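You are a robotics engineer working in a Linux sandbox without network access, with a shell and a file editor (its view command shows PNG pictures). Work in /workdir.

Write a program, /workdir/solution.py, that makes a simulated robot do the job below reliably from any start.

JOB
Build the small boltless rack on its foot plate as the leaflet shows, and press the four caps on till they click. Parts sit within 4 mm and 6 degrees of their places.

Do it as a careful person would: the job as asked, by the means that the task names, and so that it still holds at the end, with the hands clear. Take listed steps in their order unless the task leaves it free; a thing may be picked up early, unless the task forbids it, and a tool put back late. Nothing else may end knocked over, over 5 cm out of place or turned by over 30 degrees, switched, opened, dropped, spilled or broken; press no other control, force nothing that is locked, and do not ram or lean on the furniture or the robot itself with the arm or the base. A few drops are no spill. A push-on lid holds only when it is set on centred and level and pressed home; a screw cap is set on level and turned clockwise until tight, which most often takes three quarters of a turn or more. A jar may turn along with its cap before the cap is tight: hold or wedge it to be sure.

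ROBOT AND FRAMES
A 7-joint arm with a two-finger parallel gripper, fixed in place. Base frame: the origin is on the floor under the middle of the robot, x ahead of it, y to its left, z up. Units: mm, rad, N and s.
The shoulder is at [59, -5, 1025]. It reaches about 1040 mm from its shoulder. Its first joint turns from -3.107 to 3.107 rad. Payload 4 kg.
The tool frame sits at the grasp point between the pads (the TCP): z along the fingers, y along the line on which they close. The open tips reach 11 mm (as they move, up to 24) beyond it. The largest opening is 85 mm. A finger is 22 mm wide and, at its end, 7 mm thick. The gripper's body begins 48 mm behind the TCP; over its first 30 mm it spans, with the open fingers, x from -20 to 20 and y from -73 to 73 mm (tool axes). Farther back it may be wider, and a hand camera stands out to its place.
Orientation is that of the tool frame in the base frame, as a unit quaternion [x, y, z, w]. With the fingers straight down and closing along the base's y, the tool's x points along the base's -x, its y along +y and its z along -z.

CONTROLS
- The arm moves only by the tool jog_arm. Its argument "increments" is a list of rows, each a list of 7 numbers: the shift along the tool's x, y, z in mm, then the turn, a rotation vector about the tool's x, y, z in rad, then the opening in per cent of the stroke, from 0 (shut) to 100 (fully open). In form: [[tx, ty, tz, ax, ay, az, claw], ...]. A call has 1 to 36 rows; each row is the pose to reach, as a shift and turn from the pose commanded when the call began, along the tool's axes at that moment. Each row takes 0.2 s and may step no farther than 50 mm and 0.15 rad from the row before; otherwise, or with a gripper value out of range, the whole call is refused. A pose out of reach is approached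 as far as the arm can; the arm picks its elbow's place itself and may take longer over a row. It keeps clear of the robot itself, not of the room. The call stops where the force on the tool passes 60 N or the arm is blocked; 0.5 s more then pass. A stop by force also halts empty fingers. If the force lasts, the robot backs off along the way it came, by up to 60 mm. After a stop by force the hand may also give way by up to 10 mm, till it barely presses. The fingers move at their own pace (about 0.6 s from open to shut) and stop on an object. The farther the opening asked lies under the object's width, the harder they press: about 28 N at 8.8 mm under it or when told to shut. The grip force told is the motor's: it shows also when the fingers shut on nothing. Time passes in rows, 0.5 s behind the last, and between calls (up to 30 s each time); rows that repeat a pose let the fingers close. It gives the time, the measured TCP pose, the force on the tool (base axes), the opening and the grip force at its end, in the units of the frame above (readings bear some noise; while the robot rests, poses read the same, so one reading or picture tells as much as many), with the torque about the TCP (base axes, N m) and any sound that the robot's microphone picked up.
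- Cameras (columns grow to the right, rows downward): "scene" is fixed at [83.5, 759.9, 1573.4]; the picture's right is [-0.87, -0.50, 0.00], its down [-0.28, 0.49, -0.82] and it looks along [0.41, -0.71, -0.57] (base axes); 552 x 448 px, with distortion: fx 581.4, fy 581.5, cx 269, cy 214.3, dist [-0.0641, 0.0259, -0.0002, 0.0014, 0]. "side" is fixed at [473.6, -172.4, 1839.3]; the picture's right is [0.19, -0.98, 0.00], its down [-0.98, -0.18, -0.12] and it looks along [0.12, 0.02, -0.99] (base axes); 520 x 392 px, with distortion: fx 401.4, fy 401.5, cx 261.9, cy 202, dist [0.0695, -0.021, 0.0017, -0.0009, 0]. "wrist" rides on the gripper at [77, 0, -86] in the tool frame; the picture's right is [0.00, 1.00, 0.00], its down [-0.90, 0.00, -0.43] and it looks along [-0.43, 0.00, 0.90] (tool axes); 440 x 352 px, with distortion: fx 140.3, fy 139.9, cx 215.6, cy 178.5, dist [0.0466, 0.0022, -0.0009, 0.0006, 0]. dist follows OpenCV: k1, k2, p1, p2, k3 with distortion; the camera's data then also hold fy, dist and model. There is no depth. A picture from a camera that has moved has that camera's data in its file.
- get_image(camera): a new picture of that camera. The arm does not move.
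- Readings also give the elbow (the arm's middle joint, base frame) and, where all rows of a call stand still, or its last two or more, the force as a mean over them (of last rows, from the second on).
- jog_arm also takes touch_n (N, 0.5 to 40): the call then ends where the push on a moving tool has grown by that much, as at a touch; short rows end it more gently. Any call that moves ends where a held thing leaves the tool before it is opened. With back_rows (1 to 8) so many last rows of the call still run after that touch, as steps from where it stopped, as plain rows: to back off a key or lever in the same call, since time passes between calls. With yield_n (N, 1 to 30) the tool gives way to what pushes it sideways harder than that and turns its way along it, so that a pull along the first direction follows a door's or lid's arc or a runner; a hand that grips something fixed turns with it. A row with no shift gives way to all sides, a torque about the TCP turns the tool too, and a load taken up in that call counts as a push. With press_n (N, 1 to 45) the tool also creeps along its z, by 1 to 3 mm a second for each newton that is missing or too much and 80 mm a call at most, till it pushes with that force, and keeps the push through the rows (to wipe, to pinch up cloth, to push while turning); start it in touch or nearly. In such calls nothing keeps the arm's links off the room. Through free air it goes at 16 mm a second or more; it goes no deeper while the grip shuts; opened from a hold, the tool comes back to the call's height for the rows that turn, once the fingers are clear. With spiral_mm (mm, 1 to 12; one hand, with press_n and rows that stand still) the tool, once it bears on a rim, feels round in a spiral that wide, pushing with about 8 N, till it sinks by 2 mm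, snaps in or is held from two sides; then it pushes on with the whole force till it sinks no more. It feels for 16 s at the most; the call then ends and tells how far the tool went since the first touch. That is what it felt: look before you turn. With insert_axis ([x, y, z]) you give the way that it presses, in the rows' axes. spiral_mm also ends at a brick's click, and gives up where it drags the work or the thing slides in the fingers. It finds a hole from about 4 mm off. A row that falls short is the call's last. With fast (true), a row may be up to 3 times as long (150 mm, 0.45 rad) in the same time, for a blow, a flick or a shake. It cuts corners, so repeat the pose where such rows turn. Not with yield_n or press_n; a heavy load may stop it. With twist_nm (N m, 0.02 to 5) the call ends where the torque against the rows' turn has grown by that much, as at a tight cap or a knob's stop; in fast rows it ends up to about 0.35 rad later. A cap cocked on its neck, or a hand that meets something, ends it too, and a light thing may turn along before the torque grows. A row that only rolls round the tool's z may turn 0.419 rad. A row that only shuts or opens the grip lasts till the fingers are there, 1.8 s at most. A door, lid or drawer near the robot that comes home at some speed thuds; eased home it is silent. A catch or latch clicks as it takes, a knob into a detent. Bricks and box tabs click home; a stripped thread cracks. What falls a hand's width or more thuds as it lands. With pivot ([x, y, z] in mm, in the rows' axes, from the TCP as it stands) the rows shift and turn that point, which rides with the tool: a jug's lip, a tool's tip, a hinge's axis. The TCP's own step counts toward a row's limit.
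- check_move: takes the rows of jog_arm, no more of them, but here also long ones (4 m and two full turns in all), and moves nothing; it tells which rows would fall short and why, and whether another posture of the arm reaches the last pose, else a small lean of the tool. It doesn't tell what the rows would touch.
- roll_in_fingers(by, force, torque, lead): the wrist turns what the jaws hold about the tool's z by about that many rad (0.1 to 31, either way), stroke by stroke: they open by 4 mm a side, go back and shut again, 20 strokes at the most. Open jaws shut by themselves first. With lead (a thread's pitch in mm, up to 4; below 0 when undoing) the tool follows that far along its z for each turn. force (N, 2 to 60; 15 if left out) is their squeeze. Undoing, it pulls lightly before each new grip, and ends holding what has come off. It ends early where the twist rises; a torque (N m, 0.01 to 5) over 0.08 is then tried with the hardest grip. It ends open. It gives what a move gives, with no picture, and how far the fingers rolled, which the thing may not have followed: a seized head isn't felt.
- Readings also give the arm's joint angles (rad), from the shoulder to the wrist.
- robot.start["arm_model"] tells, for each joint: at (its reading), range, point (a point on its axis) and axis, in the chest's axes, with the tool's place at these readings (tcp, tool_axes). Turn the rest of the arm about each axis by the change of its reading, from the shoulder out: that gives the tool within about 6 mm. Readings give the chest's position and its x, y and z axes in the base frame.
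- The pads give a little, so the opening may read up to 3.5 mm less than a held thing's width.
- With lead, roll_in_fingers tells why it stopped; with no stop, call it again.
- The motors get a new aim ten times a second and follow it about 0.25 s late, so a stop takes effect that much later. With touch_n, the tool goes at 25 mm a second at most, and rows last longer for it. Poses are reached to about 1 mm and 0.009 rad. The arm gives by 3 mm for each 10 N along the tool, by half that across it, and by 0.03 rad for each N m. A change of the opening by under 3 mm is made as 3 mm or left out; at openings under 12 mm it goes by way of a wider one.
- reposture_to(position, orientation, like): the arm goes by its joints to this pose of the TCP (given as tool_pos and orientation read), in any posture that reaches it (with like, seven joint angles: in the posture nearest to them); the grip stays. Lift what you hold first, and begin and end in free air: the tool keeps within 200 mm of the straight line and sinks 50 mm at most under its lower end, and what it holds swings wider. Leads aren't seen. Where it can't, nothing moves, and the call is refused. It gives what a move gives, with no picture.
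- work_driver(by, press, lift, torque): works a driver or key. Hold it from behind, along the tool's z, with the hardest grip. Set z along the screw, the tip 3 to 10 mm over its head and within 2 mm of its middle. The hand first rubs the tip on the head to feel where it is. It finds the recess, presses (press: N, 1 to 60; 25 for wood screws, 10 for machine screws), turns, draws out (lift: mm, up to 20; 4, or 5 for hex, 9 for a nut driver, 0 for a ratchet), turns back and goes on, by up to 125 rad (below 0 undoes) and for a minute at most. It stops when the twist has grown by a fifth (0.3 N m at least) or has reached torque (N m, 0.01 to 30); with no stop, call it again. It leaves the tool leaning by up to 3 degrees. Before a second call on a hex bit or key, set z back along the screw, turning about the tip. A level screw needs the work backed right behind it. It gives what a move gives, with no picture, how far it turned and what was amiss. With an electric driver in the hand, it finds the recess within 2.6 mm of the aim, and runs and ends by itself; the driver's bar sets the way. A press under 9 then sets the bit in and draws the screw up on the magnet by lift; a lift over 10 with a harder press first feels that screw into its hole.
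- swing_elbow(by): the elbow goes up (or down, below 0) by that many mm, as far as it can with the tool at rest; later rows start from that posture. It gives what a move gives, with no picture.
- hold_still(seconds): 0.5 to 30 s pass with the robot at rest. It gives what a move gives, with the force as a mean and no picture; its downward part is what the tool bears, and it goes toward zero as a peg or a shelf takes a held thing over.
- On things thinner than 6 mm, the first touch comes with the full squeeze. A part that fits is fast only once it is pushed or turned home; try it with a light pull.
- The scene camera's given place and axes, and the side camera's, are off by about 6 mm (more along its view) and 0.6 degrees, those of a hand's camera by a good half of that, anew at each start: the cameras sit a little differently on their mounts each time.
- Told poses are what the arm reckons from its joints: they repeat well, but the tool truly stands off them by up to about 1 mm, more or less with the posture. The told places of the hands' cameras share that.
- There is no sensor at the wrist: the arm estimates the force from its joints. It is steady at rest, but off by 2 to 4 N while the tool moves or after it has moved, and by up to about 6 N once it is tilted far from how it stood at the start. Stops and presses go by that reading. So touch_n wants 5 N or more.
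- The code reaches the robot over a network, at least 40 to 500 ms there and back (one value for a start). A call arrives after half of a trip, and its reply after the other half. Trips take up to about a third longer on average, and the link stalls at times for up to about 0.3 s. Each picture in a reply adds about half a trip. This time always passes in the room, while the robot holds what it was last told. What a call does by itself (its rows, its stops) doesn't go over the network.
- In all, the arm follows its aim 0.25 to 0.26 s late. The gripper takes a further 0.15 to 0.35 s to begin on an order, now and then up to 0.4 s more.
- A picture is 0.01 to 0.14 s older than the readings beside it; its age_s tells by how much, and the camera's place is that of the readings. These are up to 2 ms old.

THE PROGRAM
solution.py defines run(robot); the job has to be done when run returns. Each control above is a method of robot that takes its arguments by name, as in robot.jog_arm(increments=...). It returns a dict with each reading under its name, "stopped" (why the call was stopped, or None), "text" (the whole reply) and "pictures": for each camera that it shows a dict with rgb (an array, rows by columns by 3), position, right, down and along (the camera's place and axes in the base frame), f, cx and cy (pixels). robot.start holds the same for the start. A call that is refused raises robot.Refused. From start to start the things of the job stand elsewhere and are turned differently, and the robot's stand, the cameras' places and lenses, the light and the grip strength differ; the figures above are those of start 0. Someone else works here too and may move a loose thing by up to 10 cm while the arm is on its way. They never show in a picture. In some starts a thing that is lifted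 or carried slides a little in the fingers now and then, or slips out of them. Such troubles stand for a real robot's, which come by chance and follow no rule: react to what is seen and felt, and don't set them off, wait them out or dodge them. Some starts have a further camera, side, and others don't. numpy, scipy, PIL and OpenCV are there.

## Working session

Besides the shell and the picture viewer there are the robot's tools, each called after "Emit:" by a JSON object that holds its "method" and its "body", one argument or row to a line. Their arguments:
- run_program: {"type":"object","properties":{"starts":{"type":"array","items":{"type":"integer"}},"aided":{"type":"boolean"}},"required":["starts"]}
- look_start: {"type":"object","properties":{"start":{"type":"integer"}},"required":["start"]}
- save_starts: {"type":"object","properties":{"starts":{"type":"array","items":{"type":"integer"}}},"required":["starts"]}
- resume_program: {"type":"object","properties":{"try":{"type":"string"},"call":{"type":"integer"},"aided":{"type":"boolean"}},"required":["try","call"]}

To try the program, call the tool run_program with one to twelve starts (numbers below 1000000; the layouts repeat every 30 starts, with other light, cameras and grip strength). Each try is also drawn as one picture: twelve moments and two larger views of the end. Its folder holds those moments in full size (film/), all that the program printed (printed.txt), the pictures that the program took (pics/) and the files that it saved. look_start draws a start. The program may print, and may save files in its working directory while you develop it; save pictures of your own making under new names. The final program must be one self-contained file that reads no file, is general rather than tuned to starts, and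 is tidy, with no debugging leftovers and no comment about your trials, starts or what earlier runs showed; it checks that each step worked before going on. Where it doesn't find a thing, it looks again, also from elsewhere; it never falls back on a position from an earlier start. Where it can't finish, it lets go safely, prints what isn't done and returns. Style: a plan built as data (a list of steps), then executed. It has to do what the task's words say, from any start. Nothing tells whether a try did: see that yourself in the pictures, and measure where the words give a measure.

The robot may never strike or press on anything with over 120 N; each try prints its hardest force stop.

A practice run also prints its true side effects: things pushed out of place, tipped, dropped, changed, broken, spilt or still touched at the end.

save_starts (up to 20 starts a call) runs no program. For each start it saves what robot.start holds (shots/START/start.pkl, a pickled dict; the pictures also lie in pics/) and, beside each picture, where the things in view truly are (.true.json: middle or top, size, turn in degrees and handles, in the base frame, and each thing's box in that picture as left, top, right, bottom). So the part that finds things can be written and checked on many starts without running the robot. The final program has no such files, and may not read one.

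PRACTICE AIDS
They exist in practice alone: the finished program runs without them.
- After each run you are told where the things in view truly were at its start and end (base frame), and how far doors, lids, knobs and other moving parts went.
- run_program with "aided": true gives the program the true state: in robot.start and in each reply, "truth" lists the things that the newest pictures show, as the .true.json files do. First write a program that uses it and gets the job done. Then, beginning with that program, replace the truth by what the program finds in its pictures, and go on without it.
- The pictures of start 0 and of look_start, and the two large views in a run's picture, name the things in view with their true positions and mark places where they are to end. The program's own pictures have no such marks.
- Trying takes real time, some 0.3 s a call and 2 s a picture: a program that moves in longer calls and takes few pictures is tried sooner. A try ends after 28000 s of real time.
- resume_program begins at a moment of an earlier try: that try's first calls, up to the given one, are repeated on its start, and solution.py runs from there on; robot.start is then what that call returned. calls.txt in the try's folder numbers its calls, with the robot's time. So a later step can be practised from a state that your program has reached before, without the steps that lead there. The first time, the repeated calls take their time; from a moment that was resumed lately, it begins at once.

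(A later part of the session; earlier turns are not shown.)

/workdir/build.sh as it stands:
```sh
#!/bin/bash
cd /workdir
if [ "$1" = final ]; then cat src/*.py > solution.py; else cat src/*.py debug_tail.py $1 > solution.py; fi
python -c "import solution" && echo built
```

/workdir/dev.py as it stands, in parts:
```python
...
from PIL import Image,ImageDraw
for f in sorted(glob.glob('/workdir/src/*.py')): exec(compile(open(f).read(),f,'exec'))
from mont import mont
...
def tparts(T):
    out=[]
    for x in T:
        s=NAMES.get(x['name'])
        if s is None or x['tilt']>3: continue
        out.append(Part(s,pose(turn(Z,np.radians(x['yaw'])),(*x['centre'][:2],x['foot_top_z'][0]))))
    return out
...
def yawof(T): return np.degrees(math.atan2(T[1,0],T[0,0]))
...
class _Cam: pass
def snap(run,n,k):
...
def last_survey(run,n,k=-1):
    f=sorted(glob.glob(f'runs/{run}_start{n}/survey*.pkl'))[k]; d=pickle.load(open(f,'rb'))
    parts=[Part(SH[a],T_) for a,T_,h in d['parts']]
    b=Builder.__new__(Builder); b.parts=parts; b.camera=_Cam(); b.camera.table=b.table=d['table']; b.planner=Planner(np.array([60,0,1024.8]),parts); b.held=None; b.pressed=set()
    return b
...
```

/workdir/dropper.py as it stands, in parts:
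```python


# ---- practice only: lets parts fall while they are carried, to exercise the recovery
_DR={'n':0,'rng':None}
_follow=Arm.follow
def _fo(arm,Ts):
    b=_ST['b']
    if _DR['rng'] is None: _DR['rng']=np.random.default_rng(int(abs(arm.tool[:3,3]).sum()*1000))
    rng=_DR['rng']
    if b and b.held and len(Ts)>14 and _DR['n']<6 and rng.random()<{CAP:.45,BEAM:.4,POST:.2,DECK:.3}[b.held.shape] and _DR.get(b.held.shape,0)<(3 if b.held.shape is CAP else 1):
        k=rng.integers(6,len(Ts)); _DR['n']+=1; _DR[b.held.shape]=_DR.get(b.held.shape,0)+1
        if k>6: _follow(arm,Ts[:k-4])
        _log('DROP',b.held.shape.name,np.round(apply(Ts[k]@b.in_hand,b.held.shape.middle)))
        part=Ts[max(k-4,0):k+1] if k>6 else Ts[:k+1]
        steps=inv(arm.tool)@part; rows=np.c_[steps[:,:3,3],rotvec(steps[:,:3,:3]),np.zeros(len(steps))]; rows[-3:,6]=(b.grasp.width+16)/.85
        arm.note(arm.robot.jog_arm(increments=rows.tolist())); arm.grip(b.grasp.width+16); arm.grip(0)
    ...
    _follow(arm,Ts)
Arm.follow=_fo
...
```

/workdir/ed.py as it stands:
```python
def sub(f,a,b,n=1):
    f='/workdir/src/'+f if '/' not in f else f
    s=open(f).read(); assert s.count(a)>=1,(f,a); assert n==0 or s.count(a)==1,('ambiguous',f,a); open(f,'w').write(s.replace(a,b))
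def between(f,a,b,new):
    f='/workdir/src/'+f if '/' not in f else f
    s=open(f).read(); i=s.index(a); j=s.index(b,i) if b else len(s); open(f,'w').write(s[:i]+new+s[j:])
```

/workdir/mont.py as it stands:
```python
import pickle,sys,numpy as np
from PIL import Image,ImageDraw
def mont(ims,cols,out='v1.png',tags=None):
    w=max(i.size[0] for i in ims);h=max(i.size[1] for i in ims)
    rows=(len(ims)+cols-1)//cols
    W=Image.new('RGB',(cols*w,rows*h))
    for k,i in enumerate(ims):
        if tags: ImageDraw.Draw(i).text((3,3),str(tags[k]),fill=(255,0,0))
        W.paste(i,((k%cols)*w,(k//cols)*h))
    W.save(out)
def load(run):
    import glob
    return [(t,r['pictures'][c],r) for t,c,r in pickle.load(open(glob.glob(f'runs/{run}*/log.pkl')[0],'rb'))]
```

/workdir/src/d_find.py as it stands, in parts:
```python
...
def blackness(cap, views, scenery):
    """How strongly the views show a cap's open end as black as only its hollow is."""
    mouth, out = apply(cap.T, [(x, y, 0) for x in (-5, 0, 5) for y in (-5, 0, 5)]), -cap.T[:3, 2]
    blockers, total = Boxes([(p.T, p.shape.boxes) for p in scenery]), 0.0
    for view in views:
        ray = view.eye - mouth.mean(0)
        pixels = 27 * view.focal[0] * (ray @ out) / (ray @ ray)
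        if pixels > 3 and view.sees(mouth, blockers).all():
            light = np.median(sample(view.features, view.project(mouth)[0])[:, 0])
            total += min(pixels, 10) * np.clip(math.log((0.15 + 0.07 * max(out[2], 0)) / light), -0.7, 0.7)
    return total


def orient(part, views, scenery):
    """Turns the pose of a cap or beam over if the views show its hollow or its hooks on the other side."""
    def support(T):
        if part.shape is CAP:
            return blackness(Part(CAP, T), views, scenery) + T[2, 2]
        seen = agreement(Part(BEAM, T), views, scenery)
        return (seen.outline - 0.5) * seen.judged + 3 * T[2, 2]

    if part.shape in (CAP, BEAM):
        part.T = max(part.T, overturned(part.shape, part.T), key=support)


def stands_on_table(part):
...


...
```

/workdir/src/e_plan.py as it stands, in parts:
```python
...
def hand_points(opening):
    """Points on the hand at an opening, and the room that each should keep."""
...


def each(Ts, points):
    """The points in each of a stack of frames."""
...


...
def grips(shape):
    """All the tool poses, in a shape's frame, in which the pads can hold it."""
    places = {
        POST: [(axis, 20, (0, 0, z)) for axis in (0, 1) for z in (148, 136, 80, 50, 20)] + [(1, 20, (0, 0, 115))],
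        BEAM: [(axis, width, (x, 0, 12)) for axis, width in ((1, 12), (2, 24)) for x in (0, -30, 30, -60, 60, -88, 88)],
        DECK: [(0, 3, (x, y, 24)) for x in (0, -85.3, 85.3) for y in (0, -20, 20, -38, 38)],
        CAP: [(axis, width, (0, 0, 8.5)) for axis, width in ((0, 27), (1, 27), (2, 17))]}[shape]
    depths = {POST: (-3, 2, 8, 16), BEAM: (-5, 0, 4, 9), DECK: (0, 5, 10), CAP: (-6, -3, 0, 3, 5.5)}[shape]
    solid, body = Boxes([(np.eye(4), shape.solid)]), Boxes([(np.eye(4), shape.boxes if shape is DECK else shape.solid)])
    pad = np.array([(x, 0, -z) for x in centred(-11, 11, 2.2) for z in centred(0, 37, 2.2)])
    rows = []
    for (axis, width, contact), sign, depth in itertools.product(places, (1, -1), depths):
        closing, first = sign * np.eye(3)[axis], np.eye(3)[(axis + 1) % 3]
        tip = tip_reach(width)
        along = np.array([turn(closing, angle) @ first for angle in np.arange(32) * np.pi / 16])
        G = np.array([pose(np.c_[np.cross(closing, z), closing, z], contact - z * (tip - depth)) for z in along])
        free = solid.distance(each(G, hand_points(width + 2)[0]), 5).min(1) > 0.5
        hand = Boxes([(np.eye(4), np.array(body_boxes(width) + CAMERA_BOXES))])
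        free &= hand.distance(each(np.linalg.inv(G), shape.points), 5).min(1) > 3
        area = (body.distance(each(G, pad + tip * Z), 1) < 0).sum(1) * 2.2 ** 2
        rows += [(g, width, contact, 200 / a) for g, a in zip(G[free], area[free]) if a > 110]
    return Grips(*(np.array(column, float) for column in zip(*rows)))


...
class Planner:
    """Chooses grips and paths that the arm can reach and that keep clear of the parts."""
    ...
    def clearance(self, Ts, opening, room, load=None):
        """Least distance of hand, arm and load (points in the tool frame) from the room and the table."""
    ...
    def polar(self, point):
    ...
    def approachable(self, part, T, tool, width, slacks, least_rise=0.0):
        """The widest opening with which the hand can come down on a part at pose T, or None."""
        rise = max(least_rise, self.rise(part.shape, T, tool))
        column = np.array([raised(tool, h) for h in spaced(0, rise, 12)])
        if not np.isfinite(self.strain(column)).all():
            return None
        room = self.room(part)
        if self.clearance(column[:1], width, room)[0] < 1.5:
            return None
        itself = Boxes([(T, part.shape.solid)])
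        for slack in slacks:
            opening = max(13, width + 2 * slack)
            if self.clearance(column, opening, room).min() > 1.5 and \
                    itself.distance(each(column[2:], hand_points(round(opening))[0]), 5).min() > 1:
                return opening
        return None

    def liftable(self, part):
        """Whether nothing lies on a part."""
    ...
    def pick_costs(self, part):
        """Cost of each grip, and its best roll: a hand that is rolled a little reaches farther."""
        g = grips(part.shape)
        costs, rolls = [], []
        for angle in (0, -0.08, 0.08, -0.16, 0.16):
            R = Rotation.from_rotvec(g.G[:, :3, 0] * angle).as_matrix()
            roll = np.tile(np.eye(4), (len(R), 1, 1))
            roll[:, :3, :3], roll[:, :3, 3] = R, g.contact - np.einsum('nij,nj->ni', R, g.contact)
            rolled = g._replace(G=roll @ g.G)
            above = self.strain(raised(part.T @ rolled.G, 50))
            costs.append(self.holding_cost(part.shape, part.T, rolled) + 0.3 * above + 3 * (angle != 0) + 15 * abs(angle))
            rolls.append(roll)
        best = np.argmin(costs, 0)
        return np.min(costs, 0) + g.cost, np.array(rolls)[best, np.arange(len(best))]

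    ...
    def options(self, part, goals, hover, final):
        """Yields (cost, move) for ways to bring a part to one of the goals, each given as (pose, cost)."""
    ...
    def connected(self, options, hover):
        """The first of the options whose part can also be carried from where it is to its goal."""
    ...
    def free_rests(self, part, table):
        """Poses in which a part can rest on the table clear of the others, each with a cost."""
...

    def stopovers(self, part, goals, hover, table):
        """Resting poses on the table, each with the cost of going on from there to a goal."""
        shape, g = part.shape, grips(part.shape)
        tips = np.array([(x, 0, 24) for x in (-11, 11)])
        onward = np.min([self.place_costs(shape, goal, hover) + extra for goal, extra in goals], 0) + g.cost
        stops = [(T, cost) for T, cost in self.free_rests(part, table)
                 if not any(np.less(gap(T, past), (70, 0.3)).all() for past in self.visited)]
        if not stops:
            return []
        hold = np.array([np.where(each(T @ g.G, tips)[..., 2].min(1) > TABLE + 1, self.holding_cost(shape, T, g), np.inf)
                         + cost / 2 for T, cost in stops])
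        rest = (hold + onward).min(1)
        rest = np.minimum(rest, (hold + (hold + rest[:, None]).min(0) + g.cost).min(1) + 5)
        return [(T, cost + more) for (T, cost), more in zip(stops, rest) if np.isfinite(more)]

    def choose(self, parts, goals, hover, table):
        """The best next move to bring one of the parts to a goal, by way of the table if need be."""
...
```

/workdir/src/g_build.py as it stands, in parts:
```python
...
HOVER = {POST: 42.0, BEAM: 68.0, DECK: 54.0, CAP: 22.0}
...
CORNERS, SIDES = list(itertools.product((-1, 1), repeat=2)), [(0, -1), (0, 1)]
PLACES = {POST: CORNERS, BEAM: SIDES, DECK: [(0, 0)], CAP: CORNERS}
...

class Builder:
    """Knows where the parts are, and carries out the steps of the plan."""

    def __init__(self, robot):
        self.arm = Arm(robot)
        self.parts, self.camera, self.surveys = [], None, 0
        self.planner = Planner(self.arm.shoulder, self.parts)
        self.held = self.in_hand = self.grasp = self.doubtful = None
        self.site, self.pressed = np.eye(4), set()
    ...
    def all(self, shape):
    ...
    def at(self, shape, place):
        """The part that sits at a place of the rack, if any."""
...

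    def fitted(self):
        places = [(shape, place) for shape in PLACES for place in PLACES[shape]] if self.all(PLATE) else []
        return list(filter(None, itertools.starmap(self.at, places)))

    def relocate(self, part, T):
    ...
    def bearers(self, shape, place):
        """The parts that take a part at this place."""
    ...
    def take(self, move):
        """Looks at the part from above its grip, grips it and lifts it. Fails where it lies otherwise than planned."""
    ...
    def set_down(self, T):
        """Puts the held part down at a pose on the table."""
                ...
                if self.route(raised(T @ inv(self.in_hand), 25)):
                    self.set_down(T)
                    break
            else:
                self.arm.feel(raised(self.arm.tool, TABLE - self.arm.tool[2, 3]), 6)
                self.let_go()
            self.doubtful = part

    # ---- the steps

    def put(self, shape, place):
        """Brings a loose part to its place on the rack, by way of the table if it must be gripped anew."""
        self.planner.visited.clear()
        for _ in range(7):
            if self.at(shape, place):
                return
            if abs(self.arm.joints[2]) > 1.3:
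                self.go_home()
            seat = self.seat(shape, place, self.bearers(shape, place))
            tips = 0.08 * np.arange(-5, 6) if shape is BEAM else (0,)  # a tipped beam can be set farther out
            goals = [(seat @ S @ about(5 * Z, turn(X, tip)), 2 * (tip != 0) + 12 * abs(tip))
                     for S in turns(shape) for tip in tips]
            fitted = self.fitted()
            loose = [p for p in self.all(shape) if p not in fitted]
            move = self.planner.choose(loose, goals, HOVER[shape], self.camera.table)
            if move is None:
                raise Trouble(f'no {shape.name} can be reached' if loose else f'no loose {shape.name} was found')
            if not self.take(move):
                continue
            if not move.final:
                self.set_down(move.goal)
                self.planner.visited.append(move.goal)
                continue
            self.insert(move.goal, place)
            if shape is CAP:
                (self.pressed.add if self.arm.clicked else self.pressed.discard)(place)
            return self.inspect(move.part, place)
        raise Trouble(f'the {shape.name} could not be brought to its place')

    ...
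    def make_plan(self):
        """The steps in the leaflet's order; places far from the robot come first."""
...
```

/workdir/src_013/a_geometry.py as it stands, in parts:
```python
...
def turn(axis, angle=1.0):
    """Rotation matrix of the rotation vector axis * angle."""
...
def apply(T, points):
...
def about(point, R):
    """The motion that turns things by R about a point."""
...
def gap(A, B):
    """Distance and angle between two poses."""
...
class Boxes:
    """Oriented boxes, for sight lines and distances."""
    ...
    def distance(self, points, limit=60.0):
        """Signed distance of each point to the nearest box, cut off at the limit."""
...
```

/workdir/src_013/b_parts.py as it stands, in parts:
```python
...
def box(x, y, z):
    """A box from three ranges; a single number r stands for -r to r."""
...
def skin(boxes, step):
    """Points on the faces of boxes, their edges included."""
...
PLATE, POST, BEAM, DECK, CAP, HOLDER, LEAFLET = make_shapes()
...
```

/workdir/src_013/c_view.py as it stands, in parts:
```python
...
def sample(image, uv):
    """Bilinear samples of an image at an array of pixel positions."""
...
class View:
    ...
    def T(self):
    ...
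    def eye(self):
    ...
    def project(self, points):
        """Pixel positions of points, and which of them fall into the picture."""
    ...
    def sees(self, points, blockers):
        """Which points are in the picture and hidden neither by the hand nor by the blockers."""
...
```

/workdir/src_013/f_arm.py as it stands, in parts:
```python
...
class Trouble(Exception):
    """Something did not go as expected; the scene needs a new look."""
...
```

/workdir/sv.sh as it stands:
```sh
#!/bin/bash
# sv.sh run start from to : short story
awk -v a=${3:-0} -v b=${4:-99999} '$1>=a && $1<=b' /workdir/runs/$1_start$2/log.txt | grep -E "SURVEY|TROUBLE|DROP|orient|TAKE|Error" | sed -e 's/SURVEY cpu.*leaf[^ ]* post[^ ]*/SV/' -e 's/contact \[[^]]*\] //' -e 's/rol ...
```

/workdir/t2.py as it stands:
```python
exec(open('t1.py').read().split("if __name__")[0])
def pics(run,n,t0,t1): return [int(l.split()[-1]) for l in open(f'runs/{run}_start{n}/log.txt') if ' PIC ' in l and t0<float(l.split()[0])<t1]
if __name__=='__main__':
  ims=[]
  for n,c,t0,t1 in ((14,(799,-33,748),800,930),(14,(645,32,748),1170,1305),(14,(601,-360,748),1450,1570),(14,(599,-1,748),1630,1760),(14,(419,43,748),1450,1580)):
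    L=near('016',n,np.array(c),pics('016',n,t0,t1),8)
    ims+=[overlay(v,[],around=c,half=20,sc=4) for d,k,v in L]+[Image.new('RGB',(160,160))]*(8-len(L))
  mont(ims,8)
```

```bash
cd /workdir; cat >> dev.py <<'EOF'
def near(run,n,c,ks,m=8):
    L=[]
    for k in ks:
        try: v,parts,held,s=snap(run,n,k)
        except Exception as e: continue
        uv,ok=v.project(np.array([c],float))
        if ok[0] and sample(v.clear,uv)[0,6]>.5: L.append((np.linalg.norm(v.eye-c),k,v))
    return sorted(L,key=lambda x:x[0])[:m]
def pics(run,n,t0,t1): return [int(l.split()[-1]) for l in open(f'runs/{run}_start{n}/log.txt') if ' PIC ' in l and t0<float(l.split()[0])<t1]
EOF
sed -i "1s/.*/exec(open('dev.py').read())/" t6.py; OMP_NUM_THREADS=1 python t6.py | tr -d ' '
```

```text
14[(4,0.12),(5,0.12),(7,0.11),(8,0.14),(10,0.17),(16,0.11)]
14[(5,0.11),(5,0.14),(7,0.12),(10,0.19),(15,0.14)]
14[(7,0.12),(7,0.15),(8,0.16),(9,0.14),(9,0.2),(9,0.27),(12,0.13),(15,0.08)]
14[(7,0.11),(7,0.13),(10,0.15),(11,0.25),(15,0.1)]
16[(5,0.13),(6,0.17),(7,0.15),(8,0.13),(9,0.15),(10,0.36),(11,0.09)]
19[(5,0.09),(7,0.15),(9,0.16),(9,0.18),(10,0.37),(14,0.07),(14,0.11)]
19[(5,0.06),(5,0.13),(6,0.12),(6,0.16),(7,0.15),(9,0.14),(10,0.13),(10,0.24),(10,0.27),(11,0.06),(11,0.06)]
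214[0.320.330.360.42]
7[[(11,0.25)],[(5,0.04),(6,0.07),(6,0.07),(7,0.04),(7,0.04),(12,0.04)]]
7[[(12,0.06)],[(11,0.2)]]
15[[(8,0.2),(8,0.21)],[(4,0.14),(10,0.04),(10,0.04)]]
15[[(4,0.21),(12,0.18)],[(4,0.05),(4,0.07),(7,0.04)]]
```

```bash
cd /workdir; cat > e1.py <<'EOF'
from ed import *
between('d_find.py','''    mouth, out = apply(cap.T''','''def orient''','''    mouth, out = apply(cap.T, skin([box(8, 8, (0, 0))], 4)), -cap.T[:3, 2]
    blockers, total = Boxes([(p.T, p.shape.boxes) for p in scenery]), 0.0
    for view in views:
        ray = view.eye - mouth.mean(0)
        pixels = 27 * view.focal[0] * (ray @ out) / (ray @ ray)
        if pixels > 4 and view.sees(mouth, blockers).all():
            light = np.percentile(sample(view.features, view.project(mouth)[0])[:, 0], 15)
            total += min(pixels, 10) * np.clip(math.log((0.12 + 0.12 * max(out[2], 0)) / light), -0.7, 0.7)
    return total


''')
sub('e_plan.py','''    def stopovers(self''','''    def way_aside(self, part, table):
        """A move that brings a part to a free spot on the table, or None."""
        rests = self.free_rests(part, table)
        return self.connected(self.options(part, rests, 20, False), 20)[1] if rests else None

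    def stopovers(self''')
sub('g_build.py','''    def fitted(self):
        places = [(shape, place) for shape in PLACES for place in PLACES[shape]] if self.all(PLATE) else []
        return list(filter(None, itertools.starmap(self.at, places)))
''','''    def filled(self):
        places = [(shape, place) for shape in PLACES for place in PLACES[shape]] if self.all(PLATE) else []
        return [site for site in places if self.at(*site)]

    def fitted(self):
        return [self.at(*site) for site in self.filled()]

    def removable(self):
        """The fitted parts that bear no other; a cap locks them all."""
        bearing = [part for site in self.filled() for part in self.bearers(*site)]
        free = [part for part in self.fitted() if part not in bearing]
        return [] if any(part.shape is CAP for part in free) else free
''')
sub('g_build.py','''    # ---- the steps
''','''    def set_aside(self, part):
        """Moves a part to a free spot on the table; tells whether it could."""
        for _ in range(2):
            move = self.planner.way_aside(part, self.camera.table)
            if move and self.take(move):
                self.set_down(move.goal)
                return True
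        return False

    def extricate(self, part):
        """Takes parts off the rack again, the nearest first, till a part that they hem in can be set aside."""
        fitted = self.fitted()
        if Planner(self.arm.shoulder, [p for p in self.parts if p not in fitted]).way_aside(part, self.camera.table):
            while not self.set_aside(part):
                if not any(map(self.set_aside, sorted(self.removable(), key=lambda p: separation(p, part)))):
                    return
            raise Trouble(f'a {part.shape.name} lay hemmed in and was set aside')

    # ---- the steps

    def next_move(self, shape, place):
        """The move that brings a loose part nearer to a place. Parts that the rack would hem in come first."""
        seat = self.seat(shape, place, self.bearers(shape, place))
        tips = 0.08 * np.arange(-5, 6) if shape is BEAM else (0,)  # a tipped beam can be set farther out
        goals = [(seat @ S @ about(5 * Z, turn(X, tip)), 2 * (tip != 0) + 12 * abs(tip))
                 for S in turns(shape) for tip in tips]
        fitted = self.fitted()
        loose = [p for p in self.all(shape) if p not in fitted]
        strays = [p for p in loose if shape is not CAP and separation(p, self.plate) < 50]
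        for parts in filter(None, (strays, loose)):
            if move := self.planner.choose(parts, goals, HOVER[shape], self.camera.table):
                return move
            self.extricate(parts[0])
        raise Trouble(f'no {shape.name} can be reached' if loose else f'no loose {shape.name} was found')
''')
between('g_build.py','''            seat = self.seat(shape, place, self.bearers(shape, place))
            tips''','''            if not self.take(move):
                continue''','''            move = self.next_move(shape, place)
''')
sub('g_build.py','''class Builder:''','''def separation(part, other):
    """The gap between two parts as seen from above."""
    first, second = (apply(p.T, p.shape.points)[:, :2] for p in (part, other))
    return KDTree(first).query(second)[0].min()


class Builder:''')
EOF
python e1.py; sed -n 1,22p src/a_geometry.py; sed -n 74,82p src/a_geometry.py
```

```text
"""Builds the small boltless rack: four posts, two beams, the deck and four caps.

Every part is a union of boxes. The parts are found by fitting those boxes to the
camera pictures, grips and paths are chosen against the same boxes, and each step
of the plan is checked in new pictures. Units: mm, rad, N.
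"""
import contextlib
import functools
import itertools
import math
from collections import Counter, namedtuple

import cv2
import numpy as np
from scipy import ndimage
from scipy.spatial.transform import Rotation

# ---------------------------------------------------------------- geometry

X, Y, Z = np.eye(3)


def spaced(low, high, step):
    return np.linspace(low, high, max(2, math.ceil((high - low) / step) + 1))


def centred(low, high, step):
    count = max(1, round((high - low) / step))
    return low + (np.arange(count) + 0.5) * (high - low) / count
```

```bash
cd /workdir; sed -i 's/^from scipy.spatial.transform import Rotation/from scipy.spatial import KDTree\nfrom scipy.spatial.transform import Rotation/' src/a_geometry.py; cat > t7.py <<'EOF'
exec(open('dev.py').read())
def fake(b):
    def take(m): print('   take',m.part.shape.name,np.round(m.part.centre),'->',np.round(m.goal[:3,3]),m.final); b._m=m; return True
    def set_down(T): b._m.part.T=T
    b.take,b.set_down=take,set_down
    b.arm=_Cam(); b.arm.shoulder=b.planner.shoulder
for n,shape in ((20,POST),(29,BEAM)):
    b=last_survey('016',n); fake(b); t=time.time()
    place=next(p for p in PLACES[shape] if not b.at(shape,p))
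    try: print(b.next_move(shape,place).final)
    except Trouble as e: print(n,e,round(time.time()-t))
    b=last_survey('016',n,1 if n==20 else 2); fake(b); t=time.time()
    place=next(s.place for s in b.make_plan() if s.shape is shape and not b.at(shape,s.place))
    m=b.next_move(shape,place); print(' early',np.round(m.part.centre),m.final,round(time.time()-t))
EOF
OMP_NUM_THREADS=1 python t7.py; ./sv.sh 016 29 0 800 200 | grep -v "final$"
```

```text
   take post [ 669. -165.  831.] -> [600. -40. 740.] False
   take post [ 648. -284.  831.] -> [560. 360. 740.] False
   take post [ 702. -253.  756.] -> [400. 371. 750.] False
20 a post lay hemmed in and was set aside 7
 early [ 702. -254.  756.] False 1
   take beam [ 661. -268.  863.] -> [600. 280. 740.] False
   take beam [ 623. -306.  758.] -> [ 430. -526.  746.] False
29 a beam lay hemmed in and was set aside 5
 early [ 491. -544.  752.] True 0
 87.0 SV deck[685,-642,758] beam[491,-543,752] beam[363,-585,752] post[680,163,820] post[529,63,820] post[509,137,820] post[723,-185,820] cap[417,129,748] cap[391,-28,748] cap[412,-100,748] cap[464,-8
 227.2 DROP post [583,-39,890.]
 231.6 TROUBLE the part fell out of the fingers
 313.9 orient cap [ 435,-155, 748.] up 1.0 0.0/0.0
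 313.9 orient cap [ 487,-105, 748.] up 1.0 0.0/-31.5
 352.4 orient cap [ 435,-155, 748.] up 1.0 0.0/0.0
 359.6 orient cap [ 487,-105, 749.] up 1.0 0.0/-44.7
 359.6 SV deck[685,-642,758] beam[491,-543,752] beam[363,-585,752] post[659,-388,832] post[662,-148,832] post[723,-185,820] cap[417,129,748] cap[390,-28,748] post[467,-82,759]t84 cap[435,-155,748] cap
 402.7 TAKE [467,-82,759.] close 0 lean 51/34 stopover [620,260,740.]
 513.8 DROP beam [ 636,-318, 989.]
 518.9 TROUBLE the part fell out of the fingers
 622.6 SV deck[685,-642,758] beam[491,-544,752] post[659,-388,832] post[662,-148,832] post[539,-386,832] cap[417,129,748] cap[391,-28,748] post[543,-146,832] cap[434,-154,748] cap[487,-105,749] beam[6
 669.9 TROUBLE no beam can be reached
 757.4 SV deck[685,-642,758] beam[662,-268,863] post[659,-388,832] post[662,-148,832] post[539,-386,832] cap[417,129,748] cap[391,-28,748] post[543,-146,832] cap[434,-154,748] cap[487,-105,748] beam[6
 757.4 TROUBLE no beam can be reached
```

```bash
cd /workdir; ls runs/016_start29/survey*; cat > t8.py <<'EOF'
exec(open('t7.py').read().split('for n,shape')[0])
b=last_survey('016',29,2); fake(b)
for p in b.all(BEAM): print(p.centre,p.T[2,:3],separation(p,b.plate),b.planner.liftable(p))
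EOF
OMP_NUM_THREADS=1 python t8.py; grep SURVEY runs/016_start29/log.txt | sed -n 3p | grep -o "beam[^ ]*"
```

```text
runs/016_start29/survey015.pkl
runs/016_start29/survey045.pkl
runs/016_start29/survey073.pkl
runs/016_start29/survey092.pkl
runs/016_start29/survey107.pkl
runs/016_start29/survey122.pkl
runs/016_start29/survey137.pkl
runs/016_start29/survey152.pkl
[ 491.26 -543.56  752.04] [-0.  0.  1.] 28.528570030671744 True
[ 622.71 -306.49  758.29] [-0.   -1.   -0.01] 2.3034629822600543 True
beam[491,-544,752]
beam[623,-306,758]t90
```

```bash
cd /workdir; cat > e1.py <<'EOF'
from ed import *
sub('g_build.py','strays = [p for p in loose if shape is not CAP and separation(p, self.plate) < 50]','strays = [p for p in loose if not stands_on_table(p) and separation(p, self.plate) < 50]')
sub('g_build.py','Parts that the rack would hem in come first.','Fallen parts by the plate come first.')
EOF
python e1.py; ./build.sh dropper.py
```

```text
built
```

Emit:
{"method": "run_program", "body": {
  "starts": [14,19,20,29,0,1],
  "aided": true
}}

```text
start 14: the program ran to its end; ended at 1908 s after 627 calls; force stops 0; side effects: none; picture: runs/017_start14/film.png
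truly, at the start (base frame, mm): rack foot plate middle [629.0, -117.0, 761.0], turned 1.0 degrees; rack post middle [466.0, 228.0, 820.0], turned 35.0 degrees; rack post middle [534.0, 314.0, 820.0], turned -4.0 degrees; rack post middle [477.0, 50.0, 820.0], turned -139.0 degrees; rack post middle [562.0, 16.0, 820.0], turned -67.0 degrees; rack beam middle [495.0, -383.0, 752.0], turned 88.0 degrees; rack beam middle [409.0, -540.0, 752.0], turned 93.0 degrees; rack deck middle [717.0, -471.0, 758.0], turned 150.0 degrees; post cap middle [418.0, 42.0, 748.0], turned -55.0 degrees; post cap middle [691.0, 36.0, 748.0], turned -2.0 degrees; post cap middle [532.0, 23.0, 748.0], turned -89.0 degrees; post cap middle [801.0, 206.0, 748.0], turned 68.0 degrees; post holder middle [673.0, 130.0, 760.0], turned -90.0 degrees; rack leaflet middle [914.0, -63.0, 873.0], turned -84.0 degrees
truly, at the end (base frame, mm): rack foot plate middle [629.0, -117.0, 761.0], turned 1.0 degrees; rack post middle [508.0, -59.0, 832.0], turned 1.0 degrees; rack post middle [750.0, -175.0, 832.0], turned 2.0 degrees; rack post middle [510.0, -180.0, 832.0], turned -179.0 degrees; rack post middle [747.0, -55.0, 832.0], turned 1.0 degrees; rack beam middle [628.0, -57.0, 863.0], turned -179.0 degrees; rack beam middle [630.0, -177.0, 863.0], turned -178.0 degrees; rack deck middle [628.0, -116.0, 885.0], turned -178.0 degrees; post cap middle [607.0, -430.0, 748.0], turned 176.0 degrees; post cap middle [627.0, 138.0, 769.0], turned -89.0 degrees; post cap middle [761.0, -177.0, 926.0], turned 4.0 degrees; rack leaflet middle [914.0, -63.0, 873.0], turned -84.0 degrees
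hook in beam 2: the part fell out of the fingers
set cap 1 on: the part fell out of the fingers
set cap 1 on: the part fell out of the fingers
set cap 1 on: the part fell out of the fingers
set cap 1 on: the cap would not go in
set cap 1 on: the arm was stopped: stopped in row 4: the arm was blocked (hand on something outside); the commanded pose is now the measured one
set cap 1 on: the cap is not where it was
Not done: set cap 1 on, press cap 1 home, set cap 2 on, press cap 2 home, set cap 3 on, press cap 3 home, set cap 4 on, press cap 4 home

start 19: the program ran to its end; ended at 1778 s after 596 calls; force stops 0; side effects: none; picture: runs/017_start19/film.png
truly, at the start (base frame, mm): rack foot plate middle [557.0, -261.0, 761.0], turned -170.0 degrees; rack post middle [612.0, 227.0, 820.0], turned -81.0 degrees; rack post middle [686.0, -57.0, 820.0], turned -10.0 degrees; rack post middle [482.0, 178.0, 820.0], turned 128.0 degrees; rack post middle [546.0, -14.0, 820.0], turned 158.0 degrees; rack beam middle [373.0, -265.0, 752.0], turned 88.0 degrees; rack beam middle [429.0, -554.0, 752.0], turned -85.0 degrees; rack deck middle [607.0, -525.0, 758.0], turned -20.0 degrees; post cap middle [398.0, 109.0, 748.0], turned 91.0 degrees; post cap middle [453.0, 62.0, 748.0], turned 93.0 degrees; post cap middle [623.0, -43.0, 748.0], turned 41.0 degrees; post cap middle [425.0, 248.0, 748.0], turned -152.0 degrees; post holder middle [623.0, 80.0, 760.0], turned -90.0 degrees
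truly, at the end (base frame, mm): rack foot plate middle [557.0, -261.0, 761.0], turned -170.0 degrees; rack post middle [666.0, -182.0, 832.0], turned -171.0 degrees; rack post middle [450.0, -340.0, 832.0], turned -170.0 degrees; rack post middle [686.0, -300.0, 832.0], turned -170.0 degrees; rack post middle [430.0, -222.0, 832.0], turned 10.0 degrees; rack beam middle [548.0, -202.0, 863.0], turned -170.0 degrees; rack beam middle [568.0, -320.0, 863.0], turned 9.0 degrees; rack deck middle [558.0, -263.0, 885.0], turned 10.0 degrees; post cap middle [430.0, -222.0, 909.0], turned 101.0 degrees; post cap middle [685.0, -300.0, 908.0], turned -170.0 degrees; post cap middle [666.0, -182.0, 908.0], turned 99.0 degrees; post cap middle [450.0, -340.0, 908.0], turned 9.0 degrees; rack leaflet middle [896.0, -213.0, 873.0], turned -87.0 degrees
stand post 3: the part fell out of the fingers
look the table over: the part fell out of the fingers
set cap 3 on: the part fell out of the fingers
set cap 4 on: the part fell out of the fingers
set cap 4 on: no cap can be reached
set cap 4 on: no loose cap was found
set cap 4 on: no loose cap was found
set cap 4 on: no cap can be reached
set cap 4 on: no loose cap was found
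Not done: set cap 4 on, press cap 4 home

start 20: the program ran to its end; ended at 2431 s after 835 calls; force stops 0; side effects: none; picture: runs/017_start20/film.png
truly, at the start (base frame, mm): rack foot plate middle [540.0, -204.0, 761.0], turned -10.0 degrees; rack post middle [368.0, 76.0, 820.0], turned -16.0 degrees; rack post middle [571.0, -21.0, 820.0], turned -13.0 degrees; rack post middle [500.0, 280.0, 820.0], turned 13.0 degrees; rack post middle [714.0, 168.0, 820.0], turned 26.0 degrees; rack beam middle [484.0, -471.0, 752.0], turned -90.0 degrees; rack beam middle [377.0, -520.0, 752.0], turned -72.0 degrees; rack deck middle [618.0, -440.0, 758.0], turned -89.0 degrees; post cap middle [506.0, 185.0, 748.0], turned 33.0 degrees; post cap middle [753.0, 269.0, 748.0], turned -33.0 degrees; post cap middle [441.0, 242.0, 748.0], turned -37.0 degrees; post cap middle [464.0, 25.0, 748.0], turned 94.0 degrees; post holder middle [623.0, 130.0, 760.0], turned -90.0 degrees
truly, at the end (base frame, mm): rack foot plate middle [540.0, -204.0, 761.0], turned -10.0 degrees; rack post middle [412.0, -242.0, 832.0], turned 170.0 degrees; rack post middle [669.0, -166.0, 832.0], turned 170.0 degrees; rack post middle [648.0, -284.0, 832.0], turned 170.0 degrees; rack post middle [433.0, -124.0, 832.0], turned 170.0 degrees; rack beam middle [530.0, -264.0, 863.0], turned -10.0 degrees; rack beam middle [551.0, -145.0, 863.0], turned 170.0 degrees; rack deck middle [540.0, -204.0, 885.0], turned 170.0 degrees; post cap middle [433.0, -124.0, 909.0], turned 80.0 degrees; post cap middle [413.0, -242.0, 908.0], turned 169.0 degrees; post cap middle [668.0, -166.0, 908.0], turned -100.0 degrees; post cap middle [648.0, -284.0, 908.0], turned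 170.0 degrees; post holder middle [623.0, 130.0, 760.0], turned -90.0 degrees
stand post 1: the part fell out of the fingers
hook in beam 1: the part fell out of the fingers
hook in beam 1: a beam lay hemmed in and was set aside
hook in beam 2: a beam lay hemmed in and was set aside
lay the deck on: the deck is not where it was
set cap 1 on: the part fell out of the fingers
set cap 1 on: the part fell out of the fingers
set cap 1 on: the part fell out of the fingers
set cap 1 on: the cap would not go in
The rack is built and its four caps have clicked home.

start 29: the program ran to its end; ended at 1911 s after 707 calls; force stops 0; side effects: none; picture: runs/017_start29/film.png
truly, at the start (base frame, mm): rack foot plate middle [601.0, -267.0, 761.0], turned 89.0 degrees; rack post middle [723.0, -185.0, 820.0], turned 113.0 degrees; rack post middle [529.0, 63.0, 820.0], turned 96.0 degrees; rack post middle [680.0, 163.0, 820.0], turned 140.0 degrees; rack post middle [509.0, 137.0, 820.0], turned 147.0 degrees; rack beam middle [492.0, -543.0, 752.0], turned -110.0 degrees; rack beam middle [363.0, -585.0, 752.0], turned 78.0 degrees; rack deck middle [685.0, -642.0, 758.0], turned -43.0 degrees; post cap middle [464.0, -82.0, 748.0], turned 33.0 degrees; post cap middle [417.0, 129.0, 748.0], turned 26.0 degrees; post cap middle [390.0, -28.0, 748.0], turned -65.0 degrees; post cap middle [412.0, -100.0, 748.0], turned 70.0 degrees; post holder middle [623.0, 30.0, 760.0], turned -90.0 degrees
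truly, at the end (base frame, mm): rack foot plate middle [601.0, -267.0, 761.0], turned 89.0 degrees; rack post middle [539.0, -386.0, 832.0], turned 89.0 degrees; rack post middle [662.0, -147.0, 832.0], turned 89.0 degrees; rack post middle [659.0, -387.0, 832.0], turned 89.0 degrees; rack post middle [542.0, -146.0, 832.0], turned -91.0 degrees; rack beam middle [661.0, -268.0, 863.0], turned -90.0 degrees; rack beam middle [541.0, -266.0, 863.0], turned 89.0 degrees; rack deck middle [685.0, -642.0, 758.0], turned -43.0 degrees; post cap middle [464.0, -82.0, 748.0], turned 33.0 degrees; post cap middle [417.0, 129.0, 748.0], turned 26.0 degrees; post cap middle [390.0, -28.0, 748.0], turned -65.0 degrees; post cap middle [412.0, -100.0, 748.0], turned 70.0 degrees; post holder middle [623.0, 30.0, 760.0], turned -90.0 degrees
stand post 3: the part fell out of the fingers
hook in beam 1: the part fell out of the fingers
hook in beam 1: a beam lay hemmed in and was set aside
hook in beam 2: a beam lay hemmed in and was set aside
hook in beam 2: a beam lay hemmed in and was set aside
hook in beam 2: a beam lay hemmed in and was set aside
hook in beam 2: the beam does not sit at its place
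lay the deck on: no deck can be reached
lay the deck on: no deck can be reached
lay the deck on: no deck can be reached
lay the deck on: no deck can be reached
lay the deck on: no deck can be reached
lay the deck on: no deck can be reached
Not done: lay the deck on, set cap 1 on, press cap 1 home, set cap 2 on, press cap 2 home, set cap 3 on, press cap 3 home, set cap 4 on, press cap 4 home

start 0: the program ran to its end; ended at 1025 s after 383 calls; force stops 0; side effects: none; picture: runs/017_start0/film.png
truly, at the start (base frame, mm): rack foot plate middle [672.0, -153.0, 761.0], turned -97.0 degrees; rack post middle [841.0, -146.0, 820.0], turned -162.0 degrees; rack post middle [662.0, 55.0, 820.0], turned -134.0 degrees; rack post middle [575.0, 115.0, 837.0], turned 174.0 degrees; rack post middle [592.0, 185.0, 820.0], turned -102.0 degrees; rack beam middle [625.0, -441.0, 752.0], turned -108.0 degrees; rack beam middle [554.0, -451.0, 752.0], turned 92.0 degrees; rack deck middle [760.0, -479.0, 758.0], turned -92.0 degrees; post cap middle [568.0, 48.0, 748.0], turned 141.0 degrees; post cap middle [581.0, 116.0, 748.0], turned 49.0 degrees; post cap middle [507.0, -72.0, 748.0], turned -21.0 degrees; post cap middle [930.0, 100.0, 748.0], turned 76.0 degrees
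truly, at the end (base frame, mm): rack foot plate middle [672.0, -153.0, 761.0], turned -97.0 degrees; rack post middle [627.0, -26.0, 832.0], turned 83.0 degrees; rack post middle [746.0, -41.0, 832.0], turned -97.0 degrees; rack post middle [598.0, -264.0, 832.0], turned 83.0 degrees; rack post middle [717.0, -279.0, 832.0], turned -97.0 degrees; rack beam middle [620.0, 341.0, 746.0], turned -150.0 degrees; rack beam middle [732.0, -160.0, 863.0], turned 83.0 degrees; rack deck middle [760.0, -479.0, 758.0], turned -92.0 degrees; post cap middle [568.0, 48.0, 748.0], turned 141.0 degrees; post cap middle [581.0, 116.0, 748.0], turned 49.0 degrees; post cap middle [507.0, -72.0, 748.0], turned -21.0 degrees; post cap middle [930.0, 100.0, 748.0], turned 76.0 degrees; post holder middle [773.0, 130.0, 760.0], turned -90.0 degrees
hook in beam 2: the part fell out of the fingers
hook in beam 2: a beam lay hemmed in and was set aside
hook in beam 2: a beam lay hemmed in and was set aside
hook in beam 2: a beam lay hemmed in and was set aside
hook in beam 2: a beam lay hemmed in and was set aside
hook in beam 2: a beam lay hemmed in and was set aside
Not done: hook in beam 2, lay the deck on, set cap 1 on, press cap 1 home, set cap 2 on, press cap 2 home, set cap 3 on, press cap 3 home, set cap 4 on, press cap 4 home

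start 1: the program ran to its end; ended at 1139 s after 406 calls; force stops 0; side effects: none; picture: runs/017_start1/film.png
truly, at the start (base frame, mm): rack foot plate middle [602.0, -265.0, 761.0], turned 179.0 degrees; rack post middle [730.0, 128.0, 820.0], turned 88.0 degrees; rack post middle [452.0, -92.0, 820.0], turned -86.0 degrees; rack post middle [509.0, 202.0, 820.0], turned 48.0 degrees; rack post middle [716.0, -144.0, 820.0], turned -93.0 degrees; rack beam middle [513.0, -653.0, 752.0], turned -71.0 degrees; rack beam middle [401.0, -443.0, 752.0], turned 97.0 degrees; rack deck middle [689.0, -536.0, 758.0], turned 60.0 degrees; post cap middle [645.0, -82.0, 748.0], turned -146.0 degrees; post cap middle [519.0, 0.0, 748.0], turned -165.0 degrees; post cap middle [529.0, 109.0, 748.0], turned -94.0 degrees; post cap middle [556.0, 52.0, 748.0], turned -165.0 degrees; post holder middle [673.0, 30.0, 760.0], turned -90.0 degrees
truly, at the end (base frame, mm): rack foot plate middle [602.0, -265.0, 761.0], turned 179.0 degrees; rack post middle [723.0, -206.0, 832.0], turned -1.0 degrees; rack post middle [722.0, -326.0, 832.0], turned 0.0 degrees; rack post middle [483.0, -204.0, 832.0], turned 180.0 degrees; rack post middle [482.0, -324.0, 832.0], turned 180.0 degrees; rack beam middle [603.0, -205.0, 863.0], turned -1.0 degrees; rack beam middle [602.0, -325.0, 863.0], turned 180.0 degrees; rack deck middle [602.0, -266.0, 885.0], turned 0.0 degrees; post cap middle [483.0, -324.0, 908.0], turned 179.0 degrees; post cap middle [483.0, -204.0, 908.0], turned 180.0 degrees; post cap middle [723.0, -206.0, 908.0], turned 0.0 degrees; post cap middle [721.0, -326.0, 908.0], turned -90.0 degrees; post holder middle [674.0, 31.0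, 760.0], turned -88.0 degrees
stand post 2: the part fell out of the fingers
hook in beam 2: the part fell out of the fingers
The rack is built and its four caps have clicked home.
```

```bash
cd /workdir; cat > t8.py <<'EOF'
exec(open('t7.py').read().split('for n,shape')[0])
b=last_survey('017',29,-1); fake(b)
d=b.all(DECK)[0]; print(d.centre,d.T[2,2],[ (p.shape.name,round(separation(p,d))) for p in b.parts if p is not d and separation(p,d)<100])
g=grips(DECK); pick,rolls=b.planner.pick_costs(d); ok=np.isfinite(pick); print(ok.sum(), np.sort(pick)[:5])
for k in np.argsort(pick)[:min(8,ok.sum())]: print(g.contact[k],np.degrees(np.arccos(-(d.T@g.G[k])[2,2])).round(),round(gap(rolls[k],np.eye(4))[1],2),b.planner.approachable(d,d.T,d.T@rolls[k]@g.G[k],3,(11,7,4,2.5)))
try: print(b.next_move(DECK,(0,0)).final)
except Exception as e: print(e)
EOF
OMP_NUM_THREADS=1 python t8.py; ./sv.sh 017 29 1150 1500 250 | grep -v orient | cut -c1-330
```

```text
[ 684.65 -641.76  758.49] 0.9999954559356743 []
0 [inf inf inf inf inf]
no deck can be reached
1183.8 TROUBLE a beam lay hemmed in and was set aside
1266.3 SV deck[685,-642,758] beam[661,-268,863] post[663,-147,832] post[659,-387,832] post[539,-386,832] cap[412,-100,748] cap[417,129,748] cap[391,-28,748] cap[464,-82,748] post[543,-146,832] beam[520,300,746]t90
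1266.3 TAKE [520,300,746.] close 2 lean 0/67 final
1328.4 TROUBLE the beam does not sit at its place
1410.4 SV deck[685,-642,758] beam[661,-268,863] post[663,-147,832] post[659,-387,832] post[539,-386,832] cap[412,-100,748] cap[417,129,748] cap[391,-28,748] cap[464,-82,748] post[542,-146,832] beam[542,-266,870]t3
1410.4 TAKE [ 542,-266, 870.] close 1 lean 3/0 final
1455.6 TROUBLE no deck can be reached
```

```bash
cd /workdir; cat > t9.py <<'EOF'
exec(open('dev.py').read())
import json
P=Planner(np.array([60,0,1024.8]),[])
for n in range(40):
    T=[]
    for f in glob.glob(f'shots/{n}/**/*.true.json',recursive=True):
        j=json.load(open(f)); T+= j if isinstance(j,list) else j.get('things',[])
    d=[x for x in T if x['name']=='rack deck']
    if not d: print(n,'none'); continue
    p=tparts(d[:1])[0]; pick,rolls=P.pick_costs(p); be,r=P.polar(p.centre)
    if pick.min()>3.5: print(n,np.round(p.centre),'r%.0f'%r,'rel yaw %.0f'%((yawof(p.T)-np.degrees(be)+90)%180-90),np.round(pick.min(),1),np.isfinite(pick).sum())
EOF
OMP_NUM_THREADS=1 python t9.py; sed -e 's#/workdir/src/\*#/workdir/src_011/*#' dev.py > dev_old.py; sed 's/dev.py/dev_old.py/' t9.py > t9o.py;  OMP_NUM_THREADS=1 python t9o.py | grep -v none | head -5
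```

```text
4 [ 754. -554.  758.] r888 rel yaw -24 7.5 76
14 [ 717. -471.  758.] r808 rel yaw 6 3.9 214
22 [ 787. -515.  758.] r891 rel yaw -16 9.7 56
26 [ 798. -523.  758.] r905 rel yaw -25 8.2 66
29 [ 685. -642.  758.] r896 rel yaw 3 inf 0
34 [ 754. -554.  758.] r888 rel yaw -24 7.5 76
4 [ 754. -554.  758.] r888 rel yaw -24 7.5 76
14 [ 717. -471.  758.] r808 rel yaw 6 3.9 214
22 [ 787. -515.  758.] r891 rel yaw -16 9.7 56
26 [ 798. -523.  758.] r905 rel yaw -25 8.2 66
29 [ 685. -642.  758.] r896 rel yaw 3 inf 0
```

```bash
cd /workdir; cat > e1.py <<'EOF'
from ed import *
sub('e_plan.py','for angle in (0, -0.08, 0.08, -0.16, 0.16):','for angle in 0.08 * np.arange(-6, 7):')
sub('e_plan.py','''itself.distance(each(column[2:], hand_points(round(opening))[0]), 5).min() > 1:''','''itself.distance(each(column, hand_points(round(opening))[0]), 5).min() > 0.5:''')
EOF
python e1.py; OMP_NUM_THREADS=1 python t9.py; cat > t8.py <<'EOF'
exec(open('t7.py').read().split('for n,shape')[0])
b=last_survey('017',29,-1); fake(b)
m=b.next_move(DECK,(0,0)); print(m.final,m.contact,gap(m.roll,np.eye(4))[1],m.opening)
b=last_survey('017',0,-1); fake(b); P=b.planner
d=[p for p in b.all(BEAM) if p not in b.fitted()][0]; print(d.centre,d.T[2,:3])
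g=grips(BEAM); pick,rolls=P.pick_costs(d); ok=np.flatnonzero(np.isfinite(pick))
good=[k for k in ok if P.approachable(d,d.T,d.T@rolls[k]@g.G[k],g.width[k],(11,7,4,2.5))]
print(len(ok),len(good),sorted({(abs(int(g.contact[k,0])),int(g.width[k]),int(np.degrees(np.arccos(-(d.T@g.G[k])[2,2])).round())) for k in good}))
place=next(p for p in SIDES if not b.at(BEAM,p)); seat=b.seat(BEAM,place,b.bearers(BEAM,place))
goals=[(seat@S@about(5*Z,turn(X,tip)),2*(tip!=0)+12*abs(tip)) for S in turns(BEAM) for tip in 0.08*np.arange(-5,6)]
stops=P.stopovers(d,goals,68,b.table); print(Counter(tuple(np.round(T[2,:3]).astype(int).tolist()) for T,c in stops))
print([(round(c,1),np.round(m.goal[2,:3]).tolist()) for c,m in itertools.islice(P.options(d,stops,20,False),5)])
EOF
OMP_NUM_THREADS=1 python t8.py
```

```text
4 [ 754. -554.  758.] r888 rel yaw -24 7.5 258
14 [ 717. -471.  758.] r808 rel yaw 6 3.9 484
22 [ 787. -515.  758.] r891 rel yaw -16 9.2 278
26 [ 798. -523.  758.] r905 rel yaw -25 8.2 224
29 [ 685. -642.  758.] r896 rel yaw 3 10.8 242
34 [ 754. -554.  758.] r888 rel yaw -24 7.5 258
True [85.3  0.  24. ] 0.32000000000000006 17.0
[619.2  340.34 746.  ] [ 0. -1. -0.]
693 29 [(0, 24, 0), (0, 24, 11), (0, 24, 22), (30, 24, 0), (30, 24, 11), (30, 24, 22), (60, 24, 0), (60, 24, 11), (60, 24, 22), (60, 24, 23), (88, 24, 0), (88, 24, 11), (88, 24, 22), (88, 24, 23)]
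Counter({(1, 0, 0): 60, (-1, 0, 0): 60, (0, 0, 1): 54, (0, 0, -1): 50})
[]
```

```bash
cd /workdir; cat > e1.py <<'EOF'
from ed import *
sub('e_plan.py','BEAM: (-5, 0, 4, 9)','BEAM: (-4.6, -2.2, 0, 4, 9)')
sub('e_plan.py','if a > 110]','if a > 95]')
EOF
python e1.py; OMP_NUM_THREADS=1 python t8.py | tail -3 | cut -c1-400; ./sv.sh 017 14 1000 1900 150 | grep -v "SV post" ; grep SURVEY runs/017_start14/log.txt | tail -4 | sed 's/.*leaf/leaf/' | tr ' ' '\n' | grep -E "cap|leaf" | tr '\n' ' '
```

```text
877 43 [(0, 24, 0), (0, 24, 11), (0, 24, 22), (30, 24, 0), (30, 24, 11), (30, 24, 22), (60, 24, 0), (60, 24, 11), (60, 24, 22), (60, 24, 23), (88, 24, 0), (88, 24, 11), (88, 24, 22), (88, 24, 23)]
Counter({(1, 0, 0): 60, (-1, 0, 0): 60, (0, 0, 1): 54, (0, -1, 0): 50, (0, 1, 0): 50, (0, 0, -1): 50})
[(np.float64(13.5), [0.0, -1.0, 0.0]), (np.float64(13.5), [0.0, -1.0, 0.0]), (np.float64(13.6), [0.0, -1.0, 0.0]), (np.float64(13.6), [0.0, -1.0, 0.0]), (np.float64(13.6), [0.0, -1.0, 0.0])]
1007.8 orient cap [ 686,-127, 887.] up -1.0 flipped 26.5/0.0
1066.2 SV deck[629,-115,885] post[748,-54,832] post[510,-179,831] post[508,-58,832] post[750,-174,832] cap[419,43,748] cap[533,23,748] cap[686,-127,88
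1066.2 TAKE [ 686,-127, 887.] close 1 lean 45/45 stopover [496,327,754.]
1103.3 DROP cap [632,138,867.]
1110.3 TROUBLE the part fell out of the fingers
1277.3 SV deck[629,-116,885] post[747,-54,832] post[510,-179,831] post[507,-59,832] post[750,-174,832] cap[419,43,748] cap[533,23,748] beam[630,-177,8
1277.3 TAKE [533, 23,748.] close 1 lean 23/22 final
1434.6 TROUBLE the cap would not go in
1623.9 SV deck[629,-115,885] post[748,-53,832] post[510,-179,832] post[508,-58,832] post[751,-174,832] cap[419,43,748] beam[631,-177,863] beam[628,-57
1623.9 TAKE [419, 43,748.] close 0 lean 11/11 final
1684.8 TROUBLE the arm was stopped: stopped in row 4: the arm was blocked (hand on something outside); the commanded pose is now the measured one
1799.3 orient cap [ 601,-360, 748.] up 1.0 0.0/-25.7
1827.5 orient cap [ 601,-360, 748.] up 1.0 0.0/-38.3
1885.0 SV deck[629,-115,885] post[748,-54,832] post[510,-179,832] post[508,-58,832] post[751,-174,832] cap[601,-360,748] beam[630,-177,863] beam[628,-
1885.0 TAKE [ 601,-360, 748.] close 1 lean 11/11 final
leaf[955,-58,837] cap[419,43,748] cap[533,23,748] cap[686,-127,887]t179 leaf[955,-58,837] cap[419,43,748] cap[533,23,748] leaf[955,-58,838] cap[419,43,748] leaf[955,-58,838] cap[601,-360,748] 
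```

```bash
cd /workdir; ./sv.sh 017 14 600 1000 100 | grep -v "SV "; awk '$1>1277 && $1<1345' runs/017_start14/log.txt | grep -E "held|rack|feel|confirm" | cut -c1-170 | head -9; cat >> t8.py <<'EOF'
room=P.room(d)
for k in ok:
    T=d.T@rolls[k]@g.G[k]
    if g.width[k]==24 and g.contact[k,0]==88 and 30<np.degrees(np.arccos(-T[2,2]))<36: print(np.round(T[:3,2],2),round(gap(rolls[k],np.eye(4))[1],2),P.clearance(T[None],24,room),P.clearance(T[None],29,room),round(200/g.cost[k]))
EOF
OMP_NUM_THREADS=1 python t8.py | tail -n +5 | head -8
```

```text
 639.9 TAKE [802,207,748.] close 1 lean 22/22 final
 667.4 DROP cap [ 750,-174, 993.]
 672.6 TROUBLE the part fell out of the fingers
 840.8 TAKE [692, 37,748.] close 1 lean 23/22 final
 884.7 DROP cap [ 691,-153, 957.]
 890.2 TROUBLE the part fell out of the fingers
 984.0 orient cap [ 686,-127, 887.] up -1.0 flipped 13.1/0.0
1305.1   confirm cap [-0.8, -0.1, -0.0] [0.0, 0.0, 0.3] [ 1.    1.   45.81  0.01] T[0.1, -0.0, -0.4] t0/0 y-0
1308.7   feel False left [0.3, -0.5, -0.6] [0.2, 0.1, -0.0]
1326.5   held cap pre T[-0.2, -0.7, -0.2] t0/0 y0 fit [0.1, -0.0, -0.0] [0.0, 0.0, -0.0] [ 0.51  1.   29.39  0.  ] post T[-0.3, -0.7, -0.2] t0/0 y0
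1326.5   rack foot [0.2, -0.0] q0.53/38 ; post [0.4, 0.1] q0.55/26
1330.8   feel True left [0.3, -0.3, 22.3] [0.0, -0.6, -0.1]
1332.6   held cap pre T[-0.3, -0.0, 0.2] t0/0 y0 fit [0.1, 0.0, -0.0] [-0.0, 0.0, 0.0] [ 0.53  1.   29.41  0.  ] post T[-0.4, -0.1, 0.2] t0/0 y0
1332.6   rack foot [0.8, 0.1] q0.57/40 ; post [1.1, 0.1] q0.59/26
1335.7   feel True left [-0.0, 0.5, 22.1] [-0.2, -0.4, -0.0]
1341.7   feel True left [0.3, -0.0, 22.2] [0.1, -0.0, -0.1]
[(np.float64(13.5), [0.0, -1.0, 0.0]), (np.float64(13.5), [0.0, -1.0, 0.0]), (np.float64(13.6), [0.0, -1.0, 0.0]), (np.float64(13.6), [0.0, -1.0, 0.0]), (np.float64(13.6), [0.0, -1.0, 0.0])]
```

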